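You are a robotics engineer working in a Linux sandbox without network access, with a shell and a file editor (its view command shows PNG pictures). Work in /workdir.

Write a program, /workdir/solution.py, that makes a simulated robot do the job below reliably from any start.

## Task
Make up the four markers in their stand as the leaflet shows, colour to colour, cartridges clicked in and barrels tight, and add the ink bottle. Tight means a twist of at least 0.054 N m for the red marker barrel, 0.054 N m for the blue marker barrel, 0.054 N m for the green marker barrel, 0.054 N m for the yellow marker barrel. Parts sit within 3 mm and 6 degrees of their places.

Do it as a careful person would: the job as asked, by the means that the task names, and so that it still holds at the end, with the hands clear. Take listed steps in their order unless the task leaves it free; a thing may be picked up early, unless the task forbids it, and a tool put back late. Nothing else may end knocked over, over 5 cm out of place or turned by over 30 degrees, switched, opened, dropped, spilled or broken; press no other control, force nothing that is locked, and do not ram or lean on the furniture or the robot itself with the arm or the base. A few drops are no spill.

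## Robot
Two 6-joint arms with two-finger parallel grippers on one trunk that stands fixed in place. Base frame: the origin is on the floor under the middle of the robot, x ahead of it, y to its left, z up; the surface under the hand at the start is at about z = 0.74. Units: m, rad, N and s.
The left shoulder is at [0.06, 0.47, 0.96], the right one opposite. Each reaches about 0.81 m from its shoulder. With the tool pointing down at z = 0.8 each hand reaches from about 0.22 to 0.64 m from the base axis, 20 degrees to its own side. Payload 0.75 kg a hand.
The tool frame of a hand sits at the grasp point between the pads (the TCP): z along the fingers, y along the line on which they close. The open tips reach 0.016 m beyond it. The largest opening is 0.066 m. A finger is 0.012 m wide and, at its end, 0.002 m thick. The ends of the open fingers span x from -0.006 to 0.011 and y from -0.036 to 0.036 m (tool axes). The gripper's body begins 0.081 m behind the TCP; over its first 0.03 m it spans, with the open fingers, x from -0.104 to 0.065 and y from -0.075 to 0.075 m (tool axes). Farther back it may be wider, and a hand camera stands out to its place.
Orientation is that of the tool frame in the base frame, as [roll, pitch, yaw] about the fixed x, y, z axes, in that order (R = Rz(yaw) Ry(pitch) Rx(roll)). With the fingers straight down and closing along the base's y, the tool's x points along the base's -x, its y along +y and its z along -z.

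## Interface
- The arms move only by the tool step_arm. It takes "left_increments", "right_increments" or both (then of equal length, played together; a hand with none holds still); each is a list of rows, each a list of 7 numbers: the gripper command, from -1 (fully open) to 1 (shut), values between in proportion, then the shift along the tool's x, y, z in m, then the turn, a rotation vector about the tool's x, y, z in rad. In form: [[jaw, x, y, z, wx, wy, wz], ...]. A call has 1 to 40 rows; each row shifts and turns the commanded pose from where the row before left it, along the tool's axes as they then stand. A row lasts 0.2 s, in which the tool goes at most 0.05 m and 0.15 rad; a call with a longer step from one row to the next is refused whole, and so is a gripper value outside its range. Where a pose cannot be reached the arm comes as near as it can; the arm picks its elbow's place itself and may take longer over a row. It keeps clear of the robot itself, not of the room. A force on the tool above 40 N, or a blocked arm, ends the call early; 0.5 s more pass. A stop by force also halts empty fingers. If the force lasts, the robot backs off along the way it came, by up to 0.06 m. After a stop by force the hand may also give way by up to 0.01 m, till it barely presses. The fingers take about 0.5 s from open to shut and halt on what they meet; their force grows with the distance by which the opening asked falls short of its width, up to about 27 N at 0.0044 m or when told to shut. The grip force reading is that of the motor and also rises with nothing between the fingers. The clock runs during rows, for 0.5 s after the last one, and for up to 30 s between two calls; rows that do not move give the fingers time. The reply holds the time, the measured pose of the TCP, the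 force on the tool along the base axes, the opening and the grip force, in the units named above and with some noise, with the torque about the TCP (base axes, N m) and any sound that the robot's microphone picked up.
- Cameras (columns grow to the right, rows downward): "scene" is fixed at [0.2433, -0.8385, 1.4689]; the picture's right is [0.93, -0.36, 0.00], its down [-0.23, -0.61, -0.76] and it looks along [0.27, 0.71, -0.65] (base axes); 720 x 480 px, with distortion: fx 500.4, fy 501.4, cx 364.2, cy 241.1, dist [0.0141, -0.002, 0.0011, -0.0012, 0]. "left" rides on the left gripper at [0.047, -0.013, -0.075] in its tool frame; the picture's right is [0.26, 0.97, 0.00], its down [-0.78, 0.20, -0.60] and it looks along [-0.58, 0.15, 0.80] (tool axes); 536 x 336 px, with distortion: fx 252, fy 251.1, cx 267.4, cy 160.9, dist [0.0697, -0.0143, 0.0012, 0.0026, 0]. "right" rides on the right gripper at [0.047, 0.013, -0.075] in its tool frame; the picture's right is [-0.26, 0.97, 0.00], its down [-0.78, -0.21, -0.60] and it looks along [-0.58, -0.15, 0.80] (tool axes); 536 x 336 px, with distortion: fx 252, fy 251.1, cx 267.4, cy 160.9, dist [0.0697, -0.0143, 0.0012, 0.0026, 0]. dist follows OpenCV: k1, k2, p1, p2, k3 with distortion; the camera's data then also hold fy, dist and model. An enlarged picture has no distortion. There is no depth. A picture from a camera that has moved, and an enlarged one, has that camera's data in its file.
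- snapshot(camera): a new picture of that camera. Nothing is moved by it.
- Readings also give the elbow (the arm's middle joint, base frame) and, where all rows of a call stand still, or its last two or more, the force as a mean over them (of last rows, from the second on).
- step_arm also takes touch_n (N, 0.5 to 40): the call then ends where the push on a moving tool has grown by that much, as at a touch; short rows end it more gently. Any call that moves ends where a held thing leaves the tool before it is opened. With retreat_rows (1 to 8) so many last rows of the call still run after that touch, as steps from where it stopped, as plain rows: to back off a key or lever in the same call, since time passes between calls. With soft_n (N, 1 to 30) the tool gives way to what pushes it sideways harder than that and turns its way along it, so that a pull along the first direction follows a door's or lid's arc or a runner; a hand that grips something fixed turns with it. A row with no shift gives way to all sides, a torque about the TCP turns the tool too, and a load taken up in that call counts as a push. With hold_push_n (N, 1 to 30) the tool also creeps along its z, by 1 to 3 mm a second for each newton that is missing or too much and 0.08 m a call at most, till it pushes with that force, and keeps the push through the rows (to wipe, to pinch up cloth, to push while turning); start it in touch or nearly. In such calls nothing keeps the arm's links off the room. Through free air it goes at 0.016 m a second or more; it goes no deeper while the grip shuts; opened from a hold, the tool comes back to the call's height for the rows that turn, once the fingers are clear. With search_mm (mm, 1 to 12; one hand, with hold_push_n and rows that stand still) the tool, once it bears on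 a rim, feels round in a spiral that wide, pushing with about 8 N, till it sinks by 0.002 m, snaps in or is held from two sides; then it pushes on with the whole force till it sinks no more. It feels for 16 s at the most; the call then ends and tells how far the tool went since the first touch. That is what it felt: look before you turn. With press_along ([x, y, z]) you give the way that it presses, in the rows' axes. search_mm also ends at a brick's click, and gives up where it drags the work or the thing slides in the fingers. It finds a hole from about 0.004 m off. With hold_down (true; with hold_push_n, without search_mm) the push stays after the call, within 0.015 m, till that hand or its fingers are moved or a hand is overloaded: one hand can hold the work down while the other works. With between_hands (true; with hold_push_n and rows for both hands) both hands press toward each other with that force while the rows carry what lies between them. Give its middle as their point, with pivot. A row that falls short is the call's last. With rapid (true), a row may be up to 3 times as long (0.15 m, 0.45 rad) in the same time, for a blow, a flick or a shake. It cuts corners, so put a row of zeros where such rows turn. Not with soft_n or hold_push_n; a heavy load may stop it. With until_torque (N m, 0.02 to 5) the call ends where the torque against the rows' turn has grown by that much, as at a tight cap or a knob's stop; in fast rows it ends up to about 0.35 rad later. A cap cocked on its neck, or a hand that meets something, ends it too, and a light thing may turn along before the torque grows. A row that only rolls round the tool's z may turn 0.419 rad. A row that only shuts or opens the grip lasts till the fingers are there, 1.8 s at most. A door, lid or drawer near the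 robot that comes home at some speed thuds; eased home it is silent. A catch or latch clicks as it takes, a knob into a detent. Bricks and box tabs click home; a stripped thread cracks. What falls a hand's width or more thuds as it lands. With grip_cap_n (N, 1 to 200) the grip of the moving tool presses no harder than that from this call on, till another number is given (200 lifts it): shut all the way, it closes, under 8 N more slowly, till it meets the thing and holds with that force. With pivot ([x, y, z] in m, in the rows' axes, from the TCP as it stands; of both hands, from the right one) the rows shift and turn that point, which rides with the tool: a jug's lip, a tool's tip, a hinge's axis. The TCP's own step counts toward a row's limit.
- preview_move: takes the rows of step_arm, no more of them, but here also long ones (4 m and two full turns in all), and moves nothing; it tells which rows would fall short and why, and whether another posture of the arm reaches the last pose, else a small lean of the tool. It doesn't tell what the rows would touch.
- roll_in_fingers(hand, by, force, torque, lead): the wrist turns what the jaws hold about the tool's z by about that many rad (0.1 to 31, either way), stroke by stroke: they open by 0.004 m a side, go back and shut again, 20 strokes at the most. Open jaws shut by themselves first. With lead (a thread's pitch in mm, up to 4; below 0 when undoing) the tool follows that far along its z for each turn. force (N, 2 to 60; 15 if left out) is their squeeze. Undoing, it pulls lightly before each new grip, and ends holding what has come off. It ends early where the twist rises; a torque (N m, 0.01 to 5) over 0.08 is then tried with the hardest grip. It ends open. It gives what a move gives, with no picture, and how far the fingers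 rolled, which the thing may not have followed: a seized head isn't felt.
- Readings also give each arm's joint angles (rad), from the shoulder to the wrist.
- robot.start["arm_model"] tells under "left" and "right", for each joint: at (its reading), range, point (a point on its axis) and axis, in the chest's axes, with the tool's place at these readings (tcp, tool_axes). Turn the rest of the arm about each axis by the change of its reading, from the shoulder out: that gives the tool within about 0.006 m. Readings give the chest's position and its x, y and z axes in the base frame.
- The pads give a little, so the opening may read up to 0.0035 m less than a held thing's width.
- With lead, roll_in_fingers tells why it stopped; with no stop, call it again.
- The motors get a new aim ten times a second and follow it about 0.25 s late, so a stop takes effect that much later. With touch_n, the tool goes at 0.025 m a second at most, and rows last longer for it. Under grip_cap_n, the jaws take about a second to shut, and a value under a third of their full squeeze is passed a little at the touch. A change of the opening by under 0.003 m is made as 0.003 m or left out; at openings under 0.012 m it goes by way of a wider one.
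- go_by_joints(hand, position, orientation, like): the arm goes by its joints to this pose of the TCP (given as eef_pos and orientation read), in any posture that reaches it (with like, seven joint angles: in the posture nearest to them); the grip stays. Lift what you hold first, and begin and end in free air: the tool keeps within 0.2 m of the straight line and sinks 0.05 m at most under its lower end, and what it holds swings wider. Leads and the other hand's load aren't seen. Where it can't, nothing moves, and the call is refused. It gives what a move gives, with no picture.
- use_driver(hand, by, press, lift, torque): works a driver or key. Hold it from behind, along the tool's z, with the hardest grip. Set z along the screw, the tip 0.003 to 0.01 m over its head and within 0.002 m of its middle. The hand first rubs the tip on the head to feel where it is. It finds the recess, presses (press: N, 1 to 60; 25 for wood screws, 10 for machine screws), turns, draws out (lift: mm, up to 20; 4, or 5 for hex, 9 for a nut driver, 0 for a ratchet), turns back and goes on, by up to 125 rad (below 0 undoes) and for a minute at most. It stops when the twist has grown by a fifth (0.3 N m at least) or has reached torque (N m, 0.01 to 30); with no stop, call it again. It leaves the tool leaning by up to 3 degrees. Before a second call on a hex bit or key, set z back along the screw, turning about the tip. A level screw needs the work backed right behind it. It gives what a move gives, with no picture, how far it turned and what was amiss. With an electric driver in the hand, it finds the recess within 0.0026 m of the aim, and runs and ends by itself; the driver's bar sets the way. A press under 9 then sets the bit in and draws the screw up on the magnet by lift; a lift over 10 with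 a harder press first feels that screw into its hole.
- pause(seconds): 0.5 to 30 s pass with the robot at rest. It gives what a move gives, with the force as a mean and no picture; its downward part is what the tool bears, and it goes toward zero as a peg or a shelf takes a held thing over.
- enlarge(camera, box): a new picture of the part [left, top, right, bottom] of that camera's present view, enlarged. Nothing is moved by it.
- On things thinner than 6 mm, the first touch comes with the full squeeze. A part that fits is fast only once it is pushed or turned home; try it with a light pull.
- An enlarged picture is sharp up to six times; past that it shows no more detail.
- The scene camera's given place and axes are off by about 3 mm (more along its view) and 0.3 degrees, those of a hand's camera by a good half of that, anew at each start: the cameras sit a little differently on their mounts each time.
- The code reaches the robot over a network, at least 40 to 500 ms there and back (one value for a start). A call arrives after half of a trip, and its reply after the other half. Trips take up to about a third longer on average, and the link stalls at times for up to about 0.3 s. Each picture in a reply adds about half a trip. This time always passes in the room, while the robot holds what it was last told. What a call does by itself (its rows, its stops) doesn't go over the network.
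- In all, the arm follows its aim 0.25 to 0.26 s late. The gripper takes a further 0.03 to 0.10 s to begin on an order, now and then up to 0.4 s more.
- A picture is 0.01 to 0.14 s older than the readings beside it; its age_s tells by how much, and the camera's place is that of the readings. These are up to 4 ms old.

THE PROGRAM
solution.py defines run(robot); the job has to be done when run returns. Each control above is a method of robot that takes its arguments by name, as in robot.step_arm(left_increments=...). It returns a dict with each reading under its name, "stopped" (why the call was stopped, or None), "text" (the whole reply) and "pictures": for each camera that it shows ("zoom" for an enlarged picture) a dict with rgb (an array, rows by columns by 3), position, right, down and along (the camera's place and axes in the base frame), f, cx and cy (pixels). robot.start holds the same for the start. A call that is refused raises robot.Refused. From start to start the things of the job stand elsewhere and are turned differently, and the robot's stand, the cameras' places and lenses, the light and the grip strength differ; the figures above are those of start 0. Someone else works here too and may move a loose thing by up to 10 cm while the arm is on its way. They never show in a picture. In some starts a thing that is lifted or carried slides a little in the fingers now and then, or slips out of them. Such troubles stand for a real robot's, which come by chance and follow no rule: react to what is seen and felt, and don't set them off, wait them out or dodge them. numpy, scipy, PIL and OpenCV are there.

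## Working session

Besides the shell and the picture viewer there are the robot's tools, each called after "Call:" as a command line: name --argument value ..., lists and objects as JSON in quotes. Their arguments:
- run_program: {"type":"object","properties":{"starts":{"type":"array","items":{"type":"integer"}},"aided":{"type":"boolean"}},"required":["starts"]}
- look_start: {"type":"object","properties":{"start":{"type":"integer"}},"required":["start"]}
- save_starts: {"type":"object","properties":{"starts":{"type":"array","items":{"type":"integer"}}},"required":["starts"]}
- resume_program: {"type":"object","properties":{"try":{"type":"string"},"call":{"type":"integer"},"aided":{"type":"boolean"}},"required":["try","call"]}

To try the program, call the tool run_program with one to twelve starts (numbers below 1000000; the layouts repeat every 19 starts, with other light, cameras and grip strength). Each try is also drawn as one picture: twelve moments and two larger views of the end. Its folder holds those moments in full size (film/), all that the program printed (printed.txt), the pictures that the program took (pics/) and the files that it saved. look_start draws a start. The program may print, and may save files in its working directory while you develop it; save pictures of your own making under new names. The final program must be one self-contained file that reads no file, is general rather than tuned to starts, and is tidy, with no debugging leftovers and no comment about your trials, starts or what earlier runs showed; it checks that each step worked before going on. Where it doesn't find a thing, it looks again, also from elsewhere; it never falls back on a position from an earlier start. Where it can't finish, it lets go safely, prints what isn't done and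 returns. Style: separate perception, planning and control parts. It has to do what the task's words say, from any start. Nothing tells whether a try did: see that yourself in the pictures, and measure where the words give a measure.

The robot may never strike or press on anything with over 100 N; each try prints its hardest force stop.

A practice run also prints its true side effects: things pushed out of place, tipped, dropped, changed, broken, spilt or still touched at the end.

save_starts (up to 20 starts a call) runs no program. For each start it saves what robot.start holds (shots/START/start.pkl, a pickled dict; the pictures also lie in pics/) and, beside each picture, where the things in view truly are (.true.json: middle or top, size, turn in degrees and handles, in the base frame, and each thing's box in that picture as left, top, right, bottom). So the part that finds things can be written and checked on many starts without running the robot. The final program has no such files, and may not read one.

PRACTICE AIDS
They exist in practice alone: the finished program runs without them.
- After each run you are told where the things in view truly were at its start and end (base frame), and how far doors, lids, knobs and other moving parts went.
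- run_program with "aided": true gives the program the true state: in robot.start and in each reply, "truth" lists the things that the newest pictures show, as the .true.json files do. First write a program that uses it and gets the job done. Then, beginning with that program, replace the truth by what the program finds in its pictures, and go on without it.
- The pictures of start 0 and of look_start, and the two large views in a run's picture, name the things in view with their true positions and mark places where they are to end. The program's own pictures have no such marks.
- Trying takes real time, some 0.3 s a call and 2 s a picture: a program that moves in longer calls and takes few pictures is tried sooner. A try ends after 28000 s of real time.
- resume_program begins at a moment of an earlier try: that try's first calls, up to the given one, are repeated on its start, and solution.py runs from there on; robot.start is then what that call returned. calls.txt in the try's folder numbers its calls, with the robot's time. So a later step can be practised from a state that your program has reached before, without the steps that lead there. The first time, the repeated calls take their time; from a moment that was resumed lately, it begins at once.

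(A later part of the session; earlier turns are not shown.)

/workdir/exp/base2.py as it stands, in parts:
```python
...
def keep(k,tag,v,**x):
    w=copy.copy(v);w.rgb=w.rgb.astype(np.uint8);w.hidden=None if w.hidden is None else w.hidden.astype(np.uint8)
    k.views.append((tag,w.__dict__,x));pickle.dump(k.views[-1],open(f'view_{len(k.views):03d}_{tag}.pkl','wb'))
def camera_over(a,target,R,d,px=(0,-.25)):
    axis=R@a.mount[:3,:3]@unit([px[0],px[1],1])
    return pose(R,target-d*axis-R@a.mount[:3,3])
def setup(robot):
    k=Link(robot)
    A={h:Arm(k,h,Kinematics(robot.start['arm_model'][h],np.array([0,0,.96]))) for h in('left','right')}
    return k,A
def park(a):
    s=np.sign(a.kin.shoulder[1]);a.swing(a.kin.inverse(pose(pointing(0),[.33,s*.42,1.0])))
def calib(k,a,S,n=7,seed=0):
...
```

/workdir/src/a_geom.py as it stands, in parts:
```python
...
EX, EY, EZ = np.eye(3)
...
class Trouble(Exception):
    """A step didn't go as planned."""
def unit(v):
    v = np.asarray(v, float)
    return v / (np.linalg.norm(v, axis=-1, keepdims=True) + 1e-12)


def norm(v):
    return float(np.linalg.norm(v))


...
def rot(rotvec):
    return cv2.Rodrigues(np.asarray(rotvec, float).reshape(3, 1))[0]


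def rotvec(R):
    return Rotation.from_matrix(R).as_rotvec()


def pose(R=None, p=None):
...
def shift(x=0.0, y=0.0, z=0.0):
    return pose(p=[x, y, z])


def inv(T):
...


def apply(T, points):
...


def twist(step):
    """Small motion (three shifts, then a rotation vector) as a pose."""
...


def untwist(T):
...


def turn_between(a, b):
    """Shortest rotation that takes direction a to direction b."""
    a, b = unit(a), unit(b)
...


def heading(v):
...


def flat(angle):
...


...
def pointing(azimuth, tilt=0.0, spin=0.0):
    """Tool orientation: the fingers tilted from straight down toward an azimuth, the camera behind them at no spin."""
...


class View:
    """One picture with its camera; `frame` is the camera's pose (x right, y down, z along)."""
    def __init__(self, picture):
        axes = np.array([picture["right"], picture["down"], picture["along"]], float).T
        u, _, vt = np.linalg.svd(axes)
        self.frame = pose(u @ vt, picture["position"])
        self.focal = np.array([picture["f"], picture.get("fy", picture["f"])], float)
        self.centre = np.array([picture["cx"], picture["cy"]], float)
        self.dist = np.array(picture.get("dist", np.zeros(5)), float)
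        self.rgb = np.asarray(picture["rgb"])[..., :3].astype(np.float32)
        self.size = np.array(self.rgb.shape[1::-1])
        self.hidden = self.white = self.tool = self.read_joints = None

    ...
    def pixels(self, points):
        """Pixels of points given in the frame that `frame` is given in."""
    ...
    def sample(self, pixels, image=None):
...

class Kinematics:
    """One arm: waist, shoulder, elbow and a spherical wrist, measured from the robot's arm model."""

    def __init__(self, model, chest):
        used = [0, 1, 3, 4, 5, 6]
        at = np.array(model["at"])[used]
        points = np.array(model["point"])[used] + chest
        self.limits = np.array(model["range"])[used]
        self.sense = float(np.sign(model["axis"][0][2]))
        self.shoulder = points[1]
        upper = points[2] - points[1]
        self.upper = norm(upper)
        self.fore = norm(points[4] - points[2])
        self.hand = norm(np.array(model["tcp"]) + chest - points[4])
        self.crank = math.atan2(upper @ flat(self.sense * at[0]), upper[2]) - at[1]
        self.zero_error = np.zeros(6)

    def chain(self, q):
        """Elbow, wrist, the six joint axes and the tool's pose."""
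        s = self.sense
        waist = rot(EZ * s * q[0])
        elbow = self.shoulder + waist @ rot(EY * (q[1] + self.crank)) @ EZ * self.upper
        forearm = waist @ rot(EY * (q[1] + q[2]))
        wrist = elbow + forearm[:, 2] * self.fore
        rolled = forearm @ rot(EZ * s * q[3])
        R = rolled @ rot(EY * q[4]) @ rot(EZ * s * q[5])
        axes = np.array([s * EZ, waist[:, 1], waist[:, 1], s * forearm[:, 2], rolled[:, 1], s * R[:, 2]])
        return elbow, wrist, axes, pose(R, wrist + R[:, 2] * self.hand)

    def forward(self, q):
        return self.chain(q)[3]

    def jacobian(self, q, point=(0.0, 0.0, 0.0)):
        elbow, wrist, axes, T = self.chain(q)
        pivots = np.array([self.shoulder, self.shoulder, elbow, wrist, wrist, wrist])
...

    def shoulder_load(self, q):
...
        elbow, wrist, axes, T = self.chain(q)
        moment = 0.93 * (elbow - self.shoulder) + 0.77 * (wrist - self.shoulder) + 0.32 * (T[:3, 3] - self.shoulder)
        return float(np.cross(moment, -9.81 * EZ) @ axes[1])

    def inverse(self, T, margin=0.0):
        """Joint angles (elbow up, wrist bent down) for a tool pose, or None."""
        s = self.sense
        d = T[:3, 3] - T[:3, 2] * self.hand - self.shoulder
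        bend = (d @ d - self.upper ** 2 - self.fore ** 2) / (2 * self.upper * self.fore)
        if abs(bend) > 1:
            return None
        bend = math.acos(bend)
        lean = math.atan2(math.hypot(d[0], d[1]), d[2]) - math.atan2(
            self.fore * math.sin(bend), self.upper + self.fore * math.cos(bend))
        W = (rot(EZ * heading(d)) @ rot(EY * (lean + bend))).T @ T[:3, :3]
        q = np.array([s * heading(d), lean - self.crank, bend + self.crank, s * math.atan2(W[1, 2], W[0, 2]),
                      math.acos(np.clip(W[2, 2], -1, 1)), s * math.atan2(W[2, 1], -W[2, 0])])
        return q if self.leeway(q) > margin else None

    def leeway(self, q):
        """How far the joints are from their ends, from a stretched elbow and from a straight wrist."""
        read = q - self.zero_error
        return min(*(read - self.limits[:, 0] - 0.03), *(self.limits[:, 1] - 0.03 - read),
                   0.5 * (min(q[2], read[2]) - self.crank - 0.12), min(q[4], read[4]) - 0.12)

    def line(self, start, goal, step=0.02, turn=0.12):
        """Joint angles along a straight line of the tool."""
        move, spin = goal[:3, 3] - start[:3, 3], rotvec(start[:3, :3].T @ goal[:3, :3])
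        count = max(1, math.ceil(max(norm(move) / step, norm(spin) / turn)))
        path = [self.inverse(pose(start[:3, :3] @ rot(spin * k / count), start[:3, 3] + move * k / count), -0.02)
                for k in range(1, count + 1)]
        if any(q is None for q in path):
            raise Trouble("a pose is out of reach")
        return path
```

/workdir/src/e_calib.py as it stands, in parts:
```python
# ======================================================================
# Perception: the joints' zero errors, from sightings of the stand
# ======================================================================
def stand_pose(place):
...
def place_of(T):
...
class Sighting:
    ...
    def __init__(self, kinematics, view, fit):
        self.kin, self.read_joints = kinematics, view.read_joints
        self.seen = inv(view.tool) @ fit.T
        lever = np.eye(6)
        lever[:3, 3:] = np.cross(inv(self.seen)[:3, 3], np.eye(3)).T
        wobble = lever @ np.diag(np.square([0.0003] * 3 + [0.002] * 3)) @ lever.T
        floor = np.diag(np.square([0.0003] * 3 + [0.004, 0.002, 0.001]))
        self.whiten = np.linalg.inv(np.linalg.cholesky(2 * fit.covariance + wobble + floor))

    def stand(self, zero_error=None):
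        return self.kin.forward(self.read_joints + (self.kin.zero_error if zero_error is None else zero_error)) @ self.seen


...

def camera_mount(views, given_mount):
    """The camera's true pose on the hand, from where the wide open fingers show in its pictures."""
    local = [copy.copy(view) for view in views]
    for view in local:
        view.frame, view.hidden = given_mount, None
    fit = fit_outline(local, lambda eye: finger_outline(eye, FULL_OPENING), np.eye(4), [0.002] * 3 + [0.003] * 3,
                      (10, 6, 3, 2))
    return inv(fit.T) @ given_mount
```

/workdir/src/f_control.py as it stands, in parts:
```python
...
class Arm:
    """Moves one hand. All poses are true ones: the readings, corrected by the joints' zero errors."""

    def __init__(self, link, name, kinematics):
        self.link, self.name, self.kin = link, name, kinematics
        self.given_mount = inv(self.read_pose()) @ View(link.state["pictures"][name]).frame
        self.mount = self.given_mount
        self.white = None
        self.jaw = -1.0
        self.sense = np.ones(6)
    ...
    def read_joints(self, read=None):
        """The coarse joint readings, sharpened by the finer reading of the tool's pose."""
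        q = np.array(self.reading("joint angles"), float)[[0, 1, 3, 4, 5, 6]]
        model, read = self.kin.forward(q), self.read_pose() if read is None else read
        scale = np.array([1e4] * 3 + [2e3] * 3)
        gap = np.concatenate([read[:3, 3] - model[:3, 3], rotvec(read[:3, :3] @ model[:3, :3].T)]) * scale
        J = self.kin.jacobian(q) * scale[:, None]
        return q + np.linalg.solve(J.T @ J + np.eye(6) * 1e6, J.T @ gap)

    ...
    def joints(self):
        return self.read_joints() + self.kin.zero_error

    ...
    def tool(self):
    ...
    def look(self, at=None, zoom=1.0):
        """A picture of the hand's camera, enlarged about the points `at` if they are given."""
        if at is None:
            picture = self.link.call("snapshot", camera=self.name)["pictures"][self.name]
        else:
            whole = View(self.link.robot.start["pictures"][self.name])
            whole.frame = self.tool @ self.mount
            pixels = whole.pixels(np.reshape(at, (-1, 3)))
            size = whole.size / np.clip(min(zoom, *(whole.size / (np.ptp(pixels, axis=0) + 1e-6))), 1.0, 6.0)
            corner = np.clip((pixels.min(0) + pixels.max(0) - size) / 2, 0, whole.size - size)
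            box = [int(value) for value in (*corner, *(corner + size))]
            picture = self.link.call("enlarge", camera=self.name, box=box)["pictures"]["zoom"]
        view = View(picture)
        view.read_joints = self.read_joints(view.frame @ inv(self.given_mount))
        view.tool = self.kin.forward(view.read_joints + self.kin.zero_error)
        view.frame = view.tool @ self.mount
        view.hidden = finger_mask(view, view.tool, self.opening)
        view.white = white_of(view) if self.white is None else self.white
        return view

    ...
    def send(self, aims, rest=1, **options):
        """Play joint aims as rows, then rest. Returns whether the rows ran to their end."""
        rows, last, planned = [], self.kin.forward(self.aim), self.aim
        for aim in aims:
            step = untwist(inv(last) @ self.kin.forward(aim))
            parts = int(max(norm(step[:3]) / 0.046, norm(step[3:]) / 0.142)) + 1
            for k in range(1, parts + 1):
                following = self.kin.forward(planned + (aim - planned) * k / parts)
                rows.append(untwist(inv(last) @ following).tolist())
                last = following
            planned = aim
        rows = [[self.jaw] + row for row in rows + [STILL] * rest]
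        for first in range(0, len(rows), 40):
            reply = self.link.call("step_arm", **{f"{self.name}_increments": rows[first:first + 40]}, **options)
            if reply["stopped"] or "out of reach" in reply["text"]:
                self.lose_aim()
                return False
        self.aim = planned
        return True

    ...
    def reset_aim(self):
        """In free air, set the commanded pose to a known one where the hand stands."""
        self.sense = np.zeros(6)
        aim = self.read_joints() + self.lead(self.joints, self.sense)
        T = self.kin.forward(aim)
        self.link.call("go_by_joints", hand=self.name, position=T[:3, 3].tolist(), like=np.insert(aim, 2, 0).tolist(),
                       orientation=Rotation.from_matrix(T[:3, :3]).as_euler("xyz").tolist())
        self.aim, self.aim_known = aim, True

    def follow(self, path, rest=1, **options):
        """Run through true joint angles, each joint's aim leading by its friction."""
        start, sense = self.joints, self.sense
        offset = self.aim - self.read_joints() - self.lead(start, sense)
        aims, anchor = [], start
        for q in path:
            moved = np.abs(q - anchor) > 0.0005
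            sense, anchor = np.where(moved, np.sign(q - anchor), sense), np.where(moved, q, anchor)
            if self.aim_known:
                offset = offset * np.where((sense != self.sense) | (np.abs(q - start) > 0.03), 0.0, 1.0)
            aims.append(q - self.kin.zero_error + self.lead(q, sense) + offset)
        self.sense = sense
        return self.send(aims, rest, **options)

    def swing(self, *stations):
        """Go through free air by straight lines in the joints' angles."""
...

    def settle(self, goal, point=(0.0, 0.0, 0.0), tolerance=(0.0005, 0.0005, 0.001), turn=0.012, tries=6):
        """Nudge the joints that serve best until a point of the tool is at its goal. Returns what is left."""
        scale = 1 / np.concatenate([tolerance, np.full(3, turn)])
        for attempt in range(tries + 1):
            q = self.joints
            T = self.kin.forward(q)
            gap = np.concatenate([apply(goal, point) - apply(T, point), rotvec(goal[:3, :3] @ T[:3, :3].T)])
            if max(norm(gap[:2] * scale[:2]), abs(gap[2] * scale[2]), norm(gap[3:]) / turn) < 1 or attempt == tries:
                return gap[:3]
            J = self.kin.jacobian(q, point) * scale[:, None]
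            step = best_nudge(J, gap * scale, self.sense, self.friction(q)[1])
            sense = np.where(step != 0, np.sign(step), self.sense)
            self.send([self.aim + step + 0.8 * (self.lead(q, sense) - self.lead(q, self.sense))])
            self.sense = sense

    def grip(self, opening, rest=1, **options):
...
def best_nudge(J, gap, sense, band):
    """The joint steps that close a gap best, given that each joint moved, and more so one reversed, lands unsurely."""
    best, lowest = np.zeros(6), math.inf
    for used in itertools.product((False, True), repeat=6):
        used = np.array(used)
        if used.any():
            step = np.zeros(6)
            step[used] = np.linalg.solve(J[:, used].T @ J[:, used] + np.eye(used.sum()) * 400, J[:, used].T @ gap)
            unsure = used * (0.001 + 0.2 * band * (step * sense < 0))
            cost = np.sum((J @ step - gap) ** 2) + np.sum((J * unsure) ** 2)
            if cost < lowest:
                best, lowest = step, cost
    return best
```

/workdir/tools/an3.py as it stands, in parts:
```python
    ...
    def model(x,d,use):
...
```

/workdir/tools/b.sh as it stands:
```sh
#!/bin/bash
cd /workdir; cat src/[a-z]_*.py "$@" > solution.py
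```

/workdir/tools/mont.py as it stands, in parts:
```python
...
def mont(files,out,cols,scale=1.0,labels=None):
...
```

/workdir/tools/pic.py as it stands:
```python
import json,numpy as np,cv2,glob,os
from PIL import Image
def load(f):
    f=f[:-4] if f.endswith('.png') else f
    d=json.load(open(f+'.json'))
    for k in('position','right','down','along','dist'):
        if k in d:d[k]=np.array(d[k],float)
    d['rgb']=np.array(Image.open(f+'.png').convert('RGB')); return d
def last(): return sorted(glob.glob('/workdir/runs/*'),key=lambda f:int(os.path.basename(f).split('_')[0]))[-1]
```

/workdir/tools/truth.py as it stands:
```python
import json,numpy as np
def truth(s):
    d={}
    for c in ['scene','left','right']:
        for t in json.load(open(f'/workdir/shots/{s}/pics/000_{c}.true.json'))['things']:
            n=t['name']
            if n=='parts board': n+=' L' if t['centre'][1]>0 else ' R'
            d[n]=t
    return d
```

```bash
cd /workdir; python3 - <<'E'
p='/workdir/src/a_geom.py';s=open(p).read()
i=s.index('class Kinematics:')
s=s[:i]+'''class Kinematics:
    """One arm: waist, shoulder, elbow and a spherical wrist. Joint angles are always those that the robot reads.

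    `nominal` is the tool's pose as the robot believes it; `forward` and `inverse` deal in true poses, given the
    errors of the joints' zeros, of the arm's base and of the hand's seat on the wrist.
    """

    def __init__(self, model, chest):
        used = [0, 1, 3, 4, 5, 6]
        at = np.array(model["at"])[used]
        points = np.array(model["point"])[used] + chest
        self.limits = np.array(model["range"])[used]
        self.sense = float(np.sign(model["axis"][0][2]))
        self.shoulder = points[1]
        upper = points[2] - points[1]
        self.upper = norm(upper)
        self.fore = norm(points[4] - points[2])
        self.hand = norm(np.array(model["tcp"]) + chest - points[4])
        self.crank = math.atan2(upper @ flat(self.sense * at[0]), upper[2]) - at[1]
        self.set_errors(np.zeros(18))

    def set_errors(self, errors):
        self.errors, self.zero_error = errors, errors[:6]
        self.base = pose(p=self.shoulder) @ twist(errors[6:12]) @ pose(p=-self.shoulder)
        self.seat = twist(errors[12:])

    def chain(self, q):
        """Elbow, wrist, the six joint axes and the tool's pose of a faultless arm."""
        s = self.sense
        waist = rot(EZ * s * q[0])
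        elbow = self.shoulder + waist @ rot(EY * (q[1] + self.crank)) @ EZ * self.upper
        forearm = waist @ rot(EY * (q[1] + q[2]))
        wrist = elbow + forearm[:, 2] * self.fore
        rolled = forearm @ rot(EZ * s * q[3])
        R = rolled @ rot(EY * q[4]) @ rot(EZ * s * q[5])
        axes = np.array([s * EZ, waist[:, 1], waist[:, 1], s * forearm[:, 2], rolled[:, 1], s * R[:, 2]])
        return elbow, wrist, axes, pose(R, wrist + R[:, 2] * self.hand)

    def nominal(self, q):
        return self.chain(q)[3]

    def forward(self, q):
        return self.base @ self.nominal(q + self.zero_error) @ self.seat

    def jacobian(self, q, point=(0.0, 0.0, 0.0), true=True):
        elbow, wrist, axes, T = self.chain(q + self.zero_error * true)
        pivots = np.array([self.shoulder, self.shoulder, elbow, wrist, wrist, wrist])
        return np.vstack([np.cross(axes, apply(T, point) - pivots).T, axes.T])

    def shoulder_load(self, q):
        """Torque of the arm's weight about the shoulder, in N m."""
        elbow, wrist, axes, T = self.chain(q)
        moment = 0.93 * (elbow - self.shoulder) + 0.77 * (wrist - self.shoulder) + 0.32 * (T[:3, 3] - self.shoulder)
        return float(np.cross(moment, -9.81 * EZ) @ axes[1])

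    def inverse(self, T, margin=0.0):
        """Joint angles (elbow up, wrist bent down) for a tool pose, or None if they leave no such leeway."""
        s, T = self.sense, inv(self.base) @ T @ inv(self.seat)
        d = T[:3, 3] - T[:3, 2] * self.hand - self.shoulder
        bend = (d @ d - self.upper ** 2 - self.fore ** 2) / (2 * self.upper * self.fore)
        if abs(bend) > 1:
            return None
        bend = math.acos(bend)
        lean = math.atan2(math.hypot(d[0], d[1]), d[2]) - math.atan2(
            self.fore * math.sin(bend), self.upper + self.fore * math.cos(bend))
        W = (rot(EZ * heading(d)) @ rot(EY * (lean + bend))).T @ T[:3, :3]
        q = np.array([s * heading(d), lean - self.crank, bend + self.crank, s * math.atan2(W[1, 2], W[0, 2]),
                      math.acos(np.clip(W[2, 2], -1, 1)), s * math.atan2(W[2, 1], -W[2, 0])]) - self.zero_error
        return q if self.leeway(q) > margin else None

    def leeway(self, q):
        """How far the joints are from their ends, from a stretched elbow and from a straight wrist."""
        least = q + np.minimum(self.zero_error, 0)
        return min(*(q - self.limits[:, 0] - 0.03), *(self.limits[:, 1] - 0.03 - q),
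                   0.5 * (least[2] - self.crank - 0.15), least[4] - 0.15)

    def line(self, start, goal, step=0.02, turn=0.12):
        """Joint angles along a straight line of the tool."""
        move, spin = goal[:3, 3] - start[:3, 3], rotvec(start[:3, :3].T @ goal[:3, :3])
        count = max(1, math.ceil(max(norm(move) / step, norm(spin) / turn)))
        path = [self.inverse(pose(start[:3, :3] @ rot(spin * k / count), start[:3, 3] + move * k / count), -0.02)
                for k in range(1, count + 1)]
        if any(q is None for q in path):
            raise Trouble("a pose is out of reach")
        return path
'''
open(p,'w').write(s)
p='/workdir/src/f_control.py';s=open(p).read()
s=s.replace('''"""Moves one hand. All poses are true ones: the readings, corrected by the joints' zero errors."""''','''"""Moves one hand. All poses are true ones: the readings, corrected by the arm's calibration."""''')
s=s.replace('model, read = self.kin.forward(q), self','model, read = self.kin.nominal(q), self').replace('J = self.kin.jacobian(q) * scale','J = self.kin.jacobian(q, true=False) * scale')
s=s.replace('return self.read_joints() + self.kin.zero_error','return self.read_joints()')
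s=s.replace('''        view.read_joints = self.read_joints(view.frame @ inv(self.given_mount))
        view.tool = self.kin.forward(view.read_joints + self.kin.zero_error)''','''        view.joints = self.read_joints(view.frame @ inv(self.given_mount))
        view.tool = self.kin.forward(view.joints)''')
s=s.replace('[], self.kin.forward(self.aim), self.aim','[], self.kin.nominal(self.aim), self.aim').replace('inv(last) @ self.kin.forward(aim)','inv(last) @ self.kin.nominal(aim)').replace('following = self.kin.forward(','following = self.kin.nominal(').replace('T = self.kin.forward(aim)','T = self.kin.nominal(aim)').replace('q - self.kin.zero_error + self.lead','q + self.lead')
s=s.replace('Run through true joint angles','Run through joint angles').replace("tolerance=(0.0005, 0.0005, 0.001), turn=0.012, tries=6","tolerance=(0.0008, 0.0008, 0.0015), turn=0.02, tries=5").replace('(0.001 + 0.2 * band','(0.0015 + 0.2 * band')
open(p,'w').write(s)
p='/workdir/src/a_geom.py';s=open(p).read().replace('self.read_joints = None','self.joints = None');open(p,'w').write(s)
p='/workdir/src/e_calib.py';s=open(p).read()
s=s.replace('self.kin, self.read_joints = kinematics, view.read_joints','self.kin, self.joints = kinematics, view.joints')
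i=s.index('    def stand(self');j=s.index('def camera_mount')
s=s[:i]+'''    def stand(self):
        return self.kin.forward(self.joints) @ self.seen

    def misfit(self, place):
        return self.whiten @ untwist(inv(self.stand()) @ stand_pose(place))


ERROR_SPREAD = np.array([0.015] * 3 + [0.05] * 3 + [0.004] * 3 + [0.008] * 3 + [0.0015] * 3 + [0.004] * 3)


def calibrate(groups):
    """Set the arms' errors so that in each group of sightings the stand lies level at one place; returns the places."""
    arms = list({id(s.kin): s.kin for group in groups for s in group}.values())
    count = len(ERROR_SPREAD) * len(arms)

    def residuals(x):
        errors = x[:count].reshape(len(arms), -1)
        for kin, error in zip(arms, errors):
            kin.set_errors(error.copy())
        return np.concatenate([s.misfit(place) for group, place in zip(groups, x[count:].reshape(-1, 3)) for s in group]
                              + list(errors / ERROR_SPREAD))

    x = np.concatenate([kin.errors for kin in arms] + [place_of(group[-1].stand()) for group in groups])
    x = least_squares(residuals, x, loss="soft_l1", f_scale=2.0, x_scale=0.01, max_nfev=15, ftol=1e-3).x
    residuals(x)
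    return x[count:].reshape(-1, 3)


'''+s[j:]
s=s.replace("the joints' zero errors, from","the arms' errors, from")
open(p,'w').write(s)
E
cat >> exp/base2.py <<'E'
def prepare(robot,hands='LR'):
    k,A=setup(robot);L,R=A['left'],A['right']
    t=k.truth['marker stand'];S=stand_pose([*t['centre'][:2],np.radians(t['yaw'])]);G=[]
    park(L)
    if 'R' in hands: G+=calib(k,R,S)
    park(R)
    if 'L' in hands: G+=calib(k,L,S);park(L)
    P=calibrate([G]);print('stand',P,'true',place_of(S),[round(norm(s.misfit(P[0]))/2.45,1) for s in G])
    for a in(L,R): print(np.degrees(a.kin.errors[:6]).round(1),(a.kin.errors[6:]*1000).round(1))
    return k,L,R,stand_pose(P[0])
def eye_at(a,target,az,elev,d,roll=0.,px=(0,-.3)):
    """tool pose whose camera looks at target along azimuth az, elev below horizontal"""
    want=flat(az)*math.cos(elev)-EZ*math.sin(elev);R0=pointing(az,0,roll)
    R=turn_between(R0@a.mount[:3,:3]@unit([px[0],px[1],1]),want)@R0
    return camera_over(a,np.array(target),R,d,px)
E
cat > exp/e10.py <<'E'
def run(robot):
    k,L,R,S=prepare(robot)
    for a,names in((L,['red nib unit','blue nib unit','green nib unit','yellow nib unit','red ink cartridge','blue ink cartridge']),(R,['red marker barrel','yellow marker barrel','ink bottle'])):
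        for n in names:
            t=k.truth[n];p=np.array(t['centre']);az=heading(p-a.kin.shoulder)
            for da,el,d in((0,1.5,.19),(.9,.75,.2),(-.9,.75,.2)):
                T=eye_at(a,p,az+da,el,d);q=a.kin.inverse(T)
                if q is None or T[2,3]<.855 and a is R or T[2,3]<.835: print('skip',n,da,T[2,3]);continue
                a.swing(a.kin.inverse(shift(z=.04)@a.tool),q);keep(k,n.split()[0]+n.split()[-1],a.look(p,4 if 'nib' in n else 2.3),truth=t)
        park(a)
    # left gripper seen by the right camera
    R.swing(R.kin.inverse(eye_at(R,[.36,.1,1.0],1.57,.25,.3)))
    for az in(-1.57,0,-2.6):
        for w in(.066,.018):
            L.swing(L.kin.inverse(pose(pointing(az),[.36,.1,.92])));L.grip(w);keep(k,'hand',R.look(),other=L.tool,w=L.opening)
    park(L);park(R)
E
tools/b.sh exp/base2.py exp/e10.py
```

```text
(no output)
```

Call:
run_program --starts '[10]' --aided true

```text
start 10: the program ran to its end; ended at 278 s after 111 calls; force stops 0; side effects: none; picture: runs/014_start10/film.png
truly, at the start (base frame, m): marker stand middle [0.405, -0.015, 0.76], turned 66.0 degrees; red nib unit middle [0.401, 0.368, 0.756], turned -37.0 degrees; blue nib unit middle [0.393, 0.308, 0.756], turned -4.0 degrees; green nib unit middle [0.356, 0.247, 0.756], turned 108.0 degrees; yellow nib unit middle [0.354, 0.305, 0.756], turned 102.0 degrees; ink bottle middle [0.313, -0.446, 0.779], turned -9.0 degrees; red ink cartridge middle [0.511, 0.255, 0.779], turned -90.0 degrees; red marker barrel middle [0.442, -0.407, 0.789], turned -83.0 degrees; blue ink cartridge middle [0.512, 0.371, 0.779], turned -90.0 degrees; blue marker barrel middle [0.43, -0.318, 0.789], turned -83.0 degrees; green ink cartridge middle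 [0.51, 0.197, 0.779], turned -90.0 degrees; green marker barrel middle [0.346, -0.329, 0.789], turned -83.0 degrees; yellow ink cartridge middle [0.511, 0.313, 0.779], turned -90.0 degrees; yellow marker barrel middle [0.358, -0.418, 0.789], turned -83.0 degrees; parts board middle [0.456, 0.286, 0.753], turned -90.0 degrees; parts board middle [0.454, -0.385, 0.752], turned -83.0 degrees
truly, at the end (base frame, m): marker stand middle [0.405, -0.015, 0.76], turned 66.0 degrees; blue nib unit middle [0.393, 0.308, 0.756], turned -4.0 degrees; green nib unit middle [0.356, 0.247, 0.756], turned 108.0 degrees; yellow nib unit middle [0.354, 0.305, 0.756], turned 102.0 degrees; ink bottle middle [0.313, -0.446, 0.779], turned -9.0 degrees; red ink cartridge middle [0.511, 0.255, 0.779], turned -90.0 degrees; red marker barrel middle [0.442, -0.407, 0.789], turned -83.0 degrees; blue ink cartridge middle [0.512, 0.371, 0.779], turned -90.0 degrees; blue marker barrel middle [0.43, -0.318, 0.789], turned -83.0 degrees; green marker barrel middle [0.346, -0.329, 0.789], turned -83.0 degrees; yellow ink cartridge middle [0.511, 0.313, 0.779], turned -90.0 degrees; yellow marker barrel middle [0.358, -0.418, 0.789], turned -83.0 degrees; parts board middle [0.454, -0.385, 0.752], turned -83.0 degrees; parts board middle [0.456, 0.286, 0.753], turned -90.0 degrees
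right 2114 mount [ 0.2  0.6 -0.3 -0.  -0.1 -0.1] white [195.72 189.2  178.6 ]
left 1947 mount [-1.  -2.2 -2.7 -0.   0.1  0.1] white [228.54 208.6  196.64]
stand [[ 0.4018 -0.0159  1.1467]] true [ 0.405  -0.015   1.1519] [0.4, 0.7, 0.4, 0.5, 0.5, 0.4, 0.3, 0.5, 0.4, 0.4, 0.2, 0.2, 0.2, 0.3]
[ 0.3 -0.2  0.2 -0.4 -0.2 -2. ] [-1.1  1.  -1.3 -1.8  1.5 -1.4  0.2  0.5 -0.4 -0.4  1.3  0.2]
[-0.6  0.1  0.4  1.7  2.1 -2.5] [ 1.1 -1.   0.3  0.9 -8.1 -2.7  0.1 -0.7 -0.2  0.7  0.  -0.3]
```

```bash
cd /workdir; cat >> tools/dev.py <<'E'
def getview(f):
    tag,d,x=pickle.load(open(f,'rb'));v=View.__new__(View);v.__dict__.update(d);v.rgb=v.rgb.astype(np.float32)
    if v.hidden is not None: v.hidden=v.hidden.astype(np.float32)
    v.tag=tag;v.x=x;v.file=f;return v
def views(pat='',run=None):
    run=last() if run is None else (run if '/' in str(run) else glob.glob(f'/workdir/runs/{run}*')[0])
    return [getview(f) for f in sorted(glob.glob(f'{run}/view_*{pat}*.pkl'))]
def u8(v): return v.rgb.astype(np.uint8)
E
python3 - <<'E'
exec(open('/workdir/tools/dev.py').read())
V=views();print([v.tag for v in V])
mont([u8(v) for v in V if 'unit' in v.tag][:9],'v/a.png',3,1)
mont([u8(v) for v in V if 'cart' in v.tag][:3]+[u8(v) for v in V if 'redbarrel' in v.tag or 'bottle' in v.tag],'v/b.png',3,1)
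mont([u8(v) for v in V if 'hand' in v.tag][::2]+[u8(v) for v in V if 'hand' in v.tag][1::2],'v/c.png',3,1)
E
```

```text
['redunit', 'redunit', 'redunit', 'blueunit', 'blueunit', 'blueunit', 'greenunit', 'greenunit', 'greenunit', 'yellowunit', 'yellowunit', 'yellowunit', 'redcartridge', 'redcartridge', 'redcartridge', 'bluecartridge', 'bluecartridge', 'bluecartridge', 'redbarrel', 'redbarrel', 'redbarrel', 'yellowbarrel', 'yellowbarrel', 'yellowbarrel', 'inkbottle', 'inkbottle', 'inkbottle', 'hand', 'hand', 'hand', 'hand', 'hand', 'hand']
```

View /workdir/v/a.png

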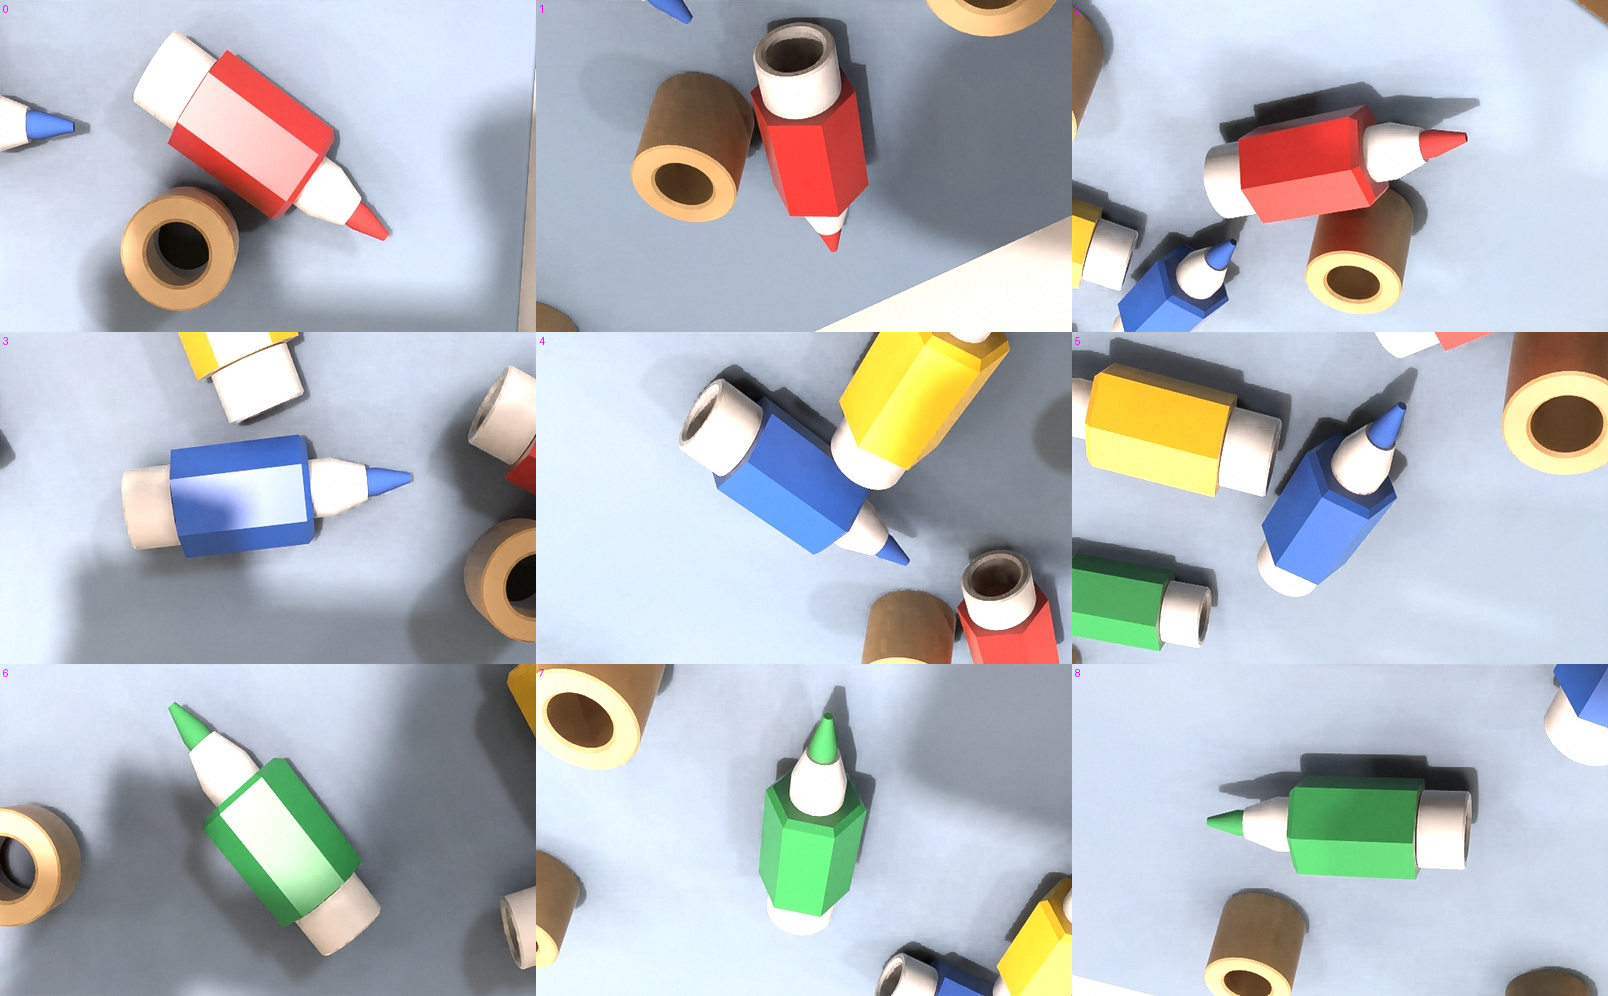

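View /workdir/v/b.png

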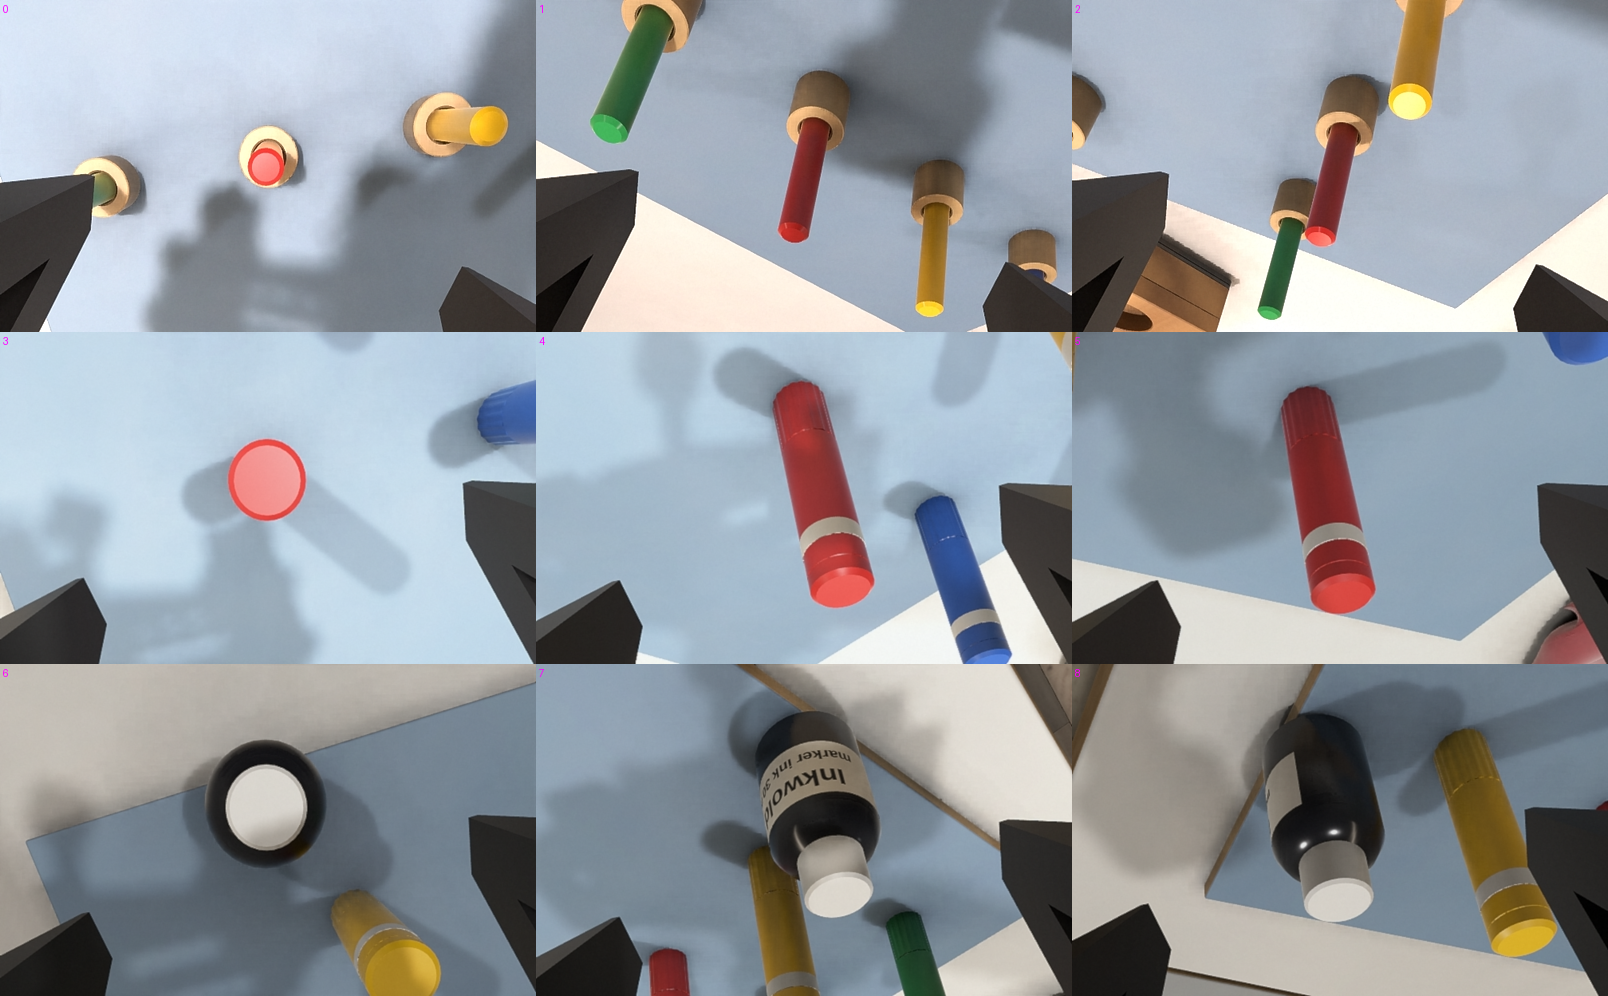

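View /workdir/v/c.png

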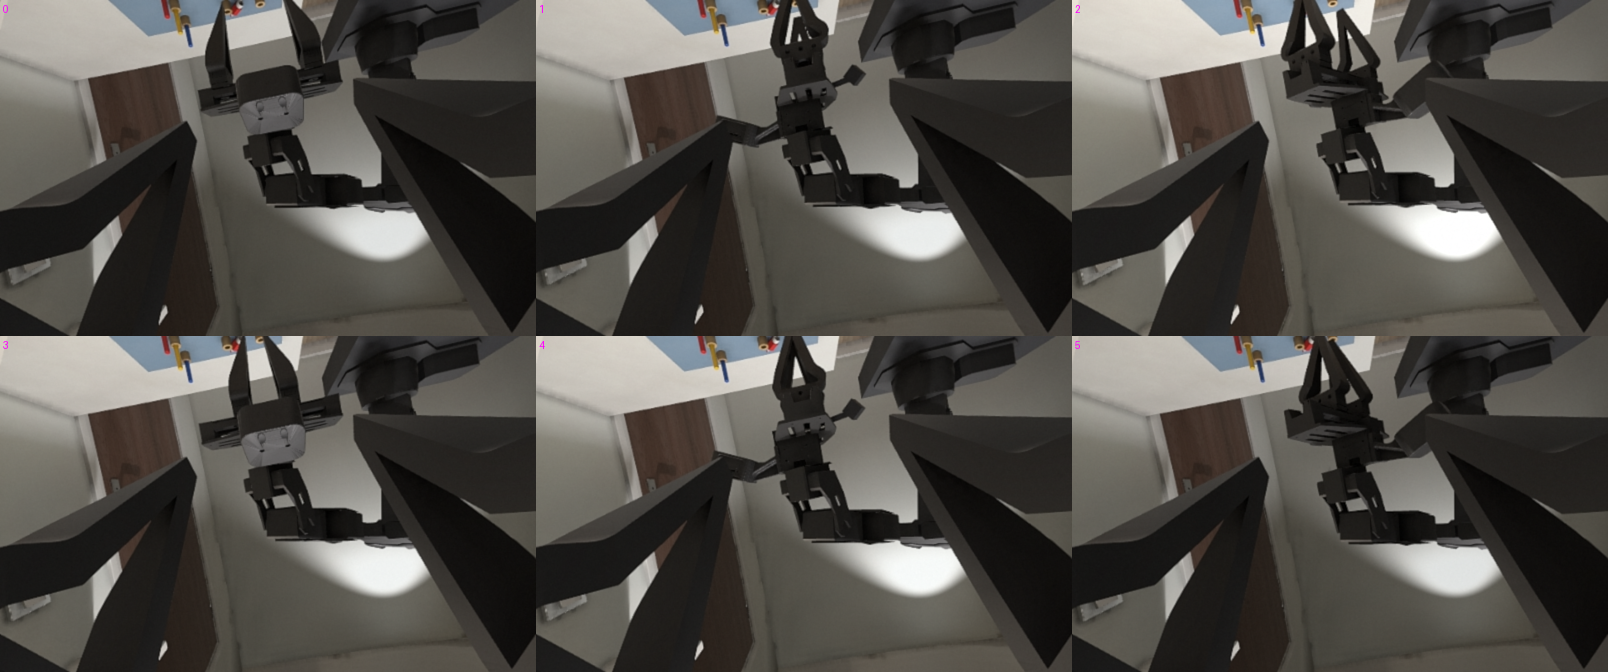

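```bash
cd /workdir; cat >> tools/dev.py <<'E'
def rectify(v,o,u,w,ur,wr,k,grid=10,gamma=1):
    U,W=np.meshgrid(np.arange(ur[0],ur[1],1/k),np.arange(wr[1],wr[0],-1/k))
    P=np.asarray(o)+U[...,None]*np.asarray(u)/1000+W[...,None]*np.asarray(w)/1000
    im=(255*(v.sample(v.pixels(P))/255)**gamma).astype(np.uint8).copy();g=im.copy()
    for a in range(int(np.ceil(ur[0]/grid))*grid,ur[1],grid):
        x=int((a-ur[0])*k);cv2.line(g,(x,0),(x,9999),(255,0,255),1);cv2.putText(im,str(a),(x+1,10),0,.33,(255,0,255))
    for a in range(int(np.ceil(wr[0]/grid))*grid,wr[1],grid):
        y=int((wr[1]-a)*k);cv2.line(g,(0,y),(9999,y),(255,0,255),1);cv2.putText(im,str(a),(0,y-1),0,.33,(255,0,255))
    return cv2.addWeighted(im,.72,g,.28,0)
E
python3 - <<'E'
exec(open('/workdir/tools/dev.py').read())
V=views('hand');o=[]
T=V[2].x['other'];o.append(rectify(V[2],T[:3,3],T[:3,0],-T[:3,2],(-150,110),(-30,230),2.2,20,.6))
T=V[0].x['other'];o.append(rectify(V[0],T[:3,3],T[:3,1],-T[:3,2],(-130,130),(-30,230),2.2,20,.6))
mont(o,'v/a.png',2,1)
V=views();o=[]
for i in(0,6):
    v=V[i];t=v.x['truth'];u=flat(np.radians(t['yaw']));o.append(rectify(v,t['centre'],u,np.cross(EZ,u),(-32,32),(-16,16),11,5))
for i in(13,19,25):
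    v=V[i];t=v.x['truth'];c=np.array(t['centre']);c[2]=.748;u=unit(np.cross(c-v.frame[:3,3],EZ));o.append(rectify(v,c,EZ,u,(-15,95),(-25,25),6.4,5))
mont(o,'v/b.png',2,1)
E
```

```text
(no output)
```

View /workdir/v/a.png

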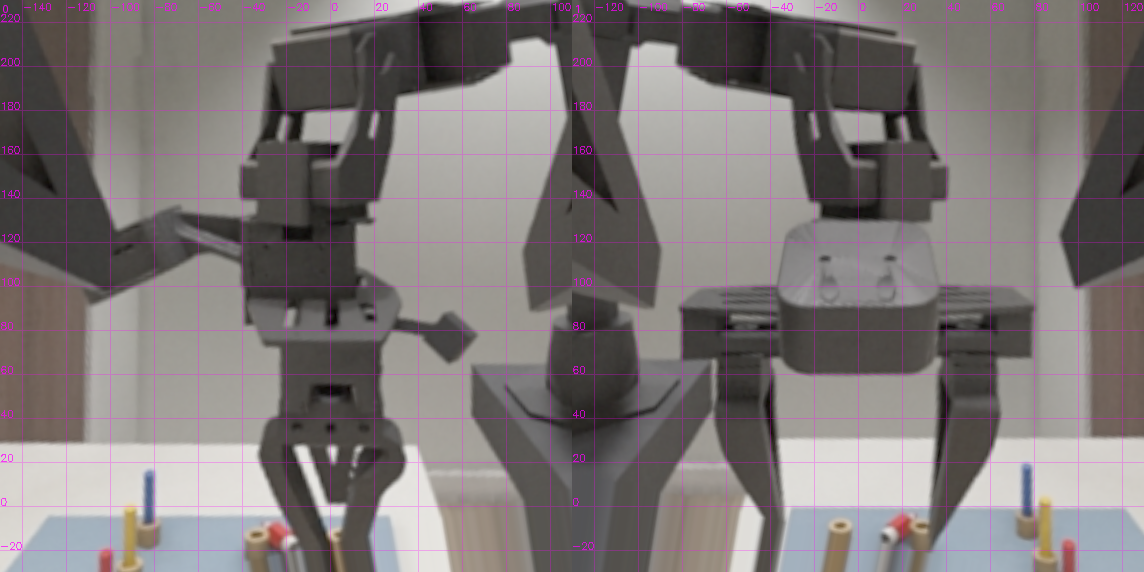

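View /workdir/v/b.png

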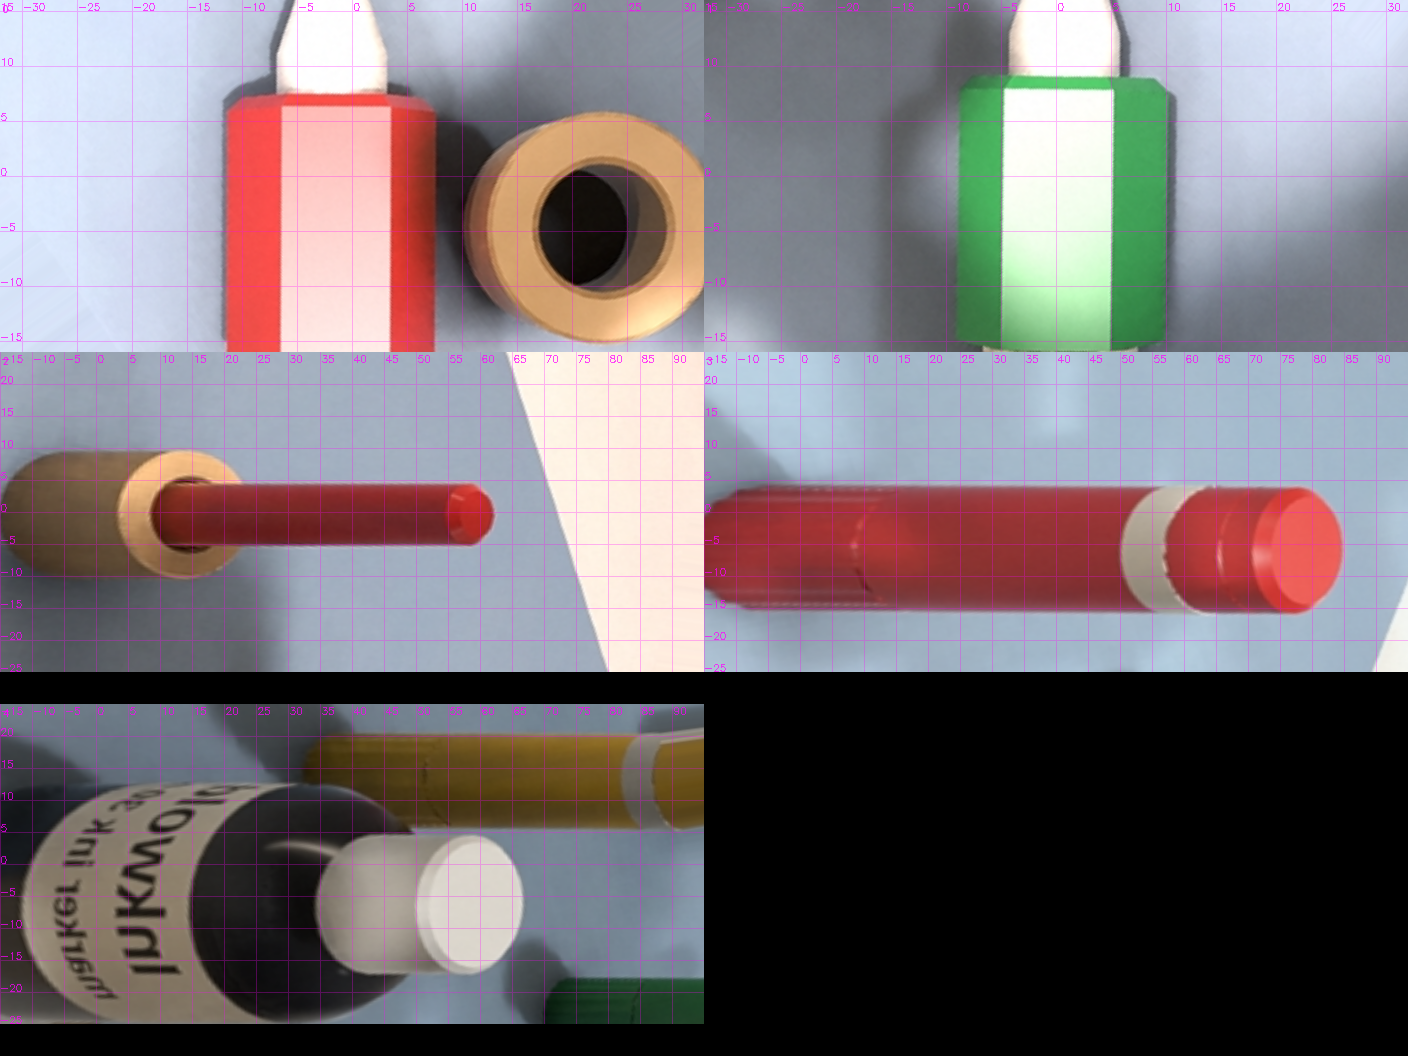

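```bash
cd /workdir; python3 - <<'E'
exec(open('/workdir/tools/dev.py').read())
V=views();o=[]
for i in(0,6,1,9):
    v=V[i];t=v.x['truth'];u=flat(np.radians(t['yaw']+90));o.append(rectify(v,t['centre'],u,np.cross(EZ,u),(-32,30),(-13,13),12,5))
mont(o,'v/b.png',2,1)
E
```

```text
(no output)
```

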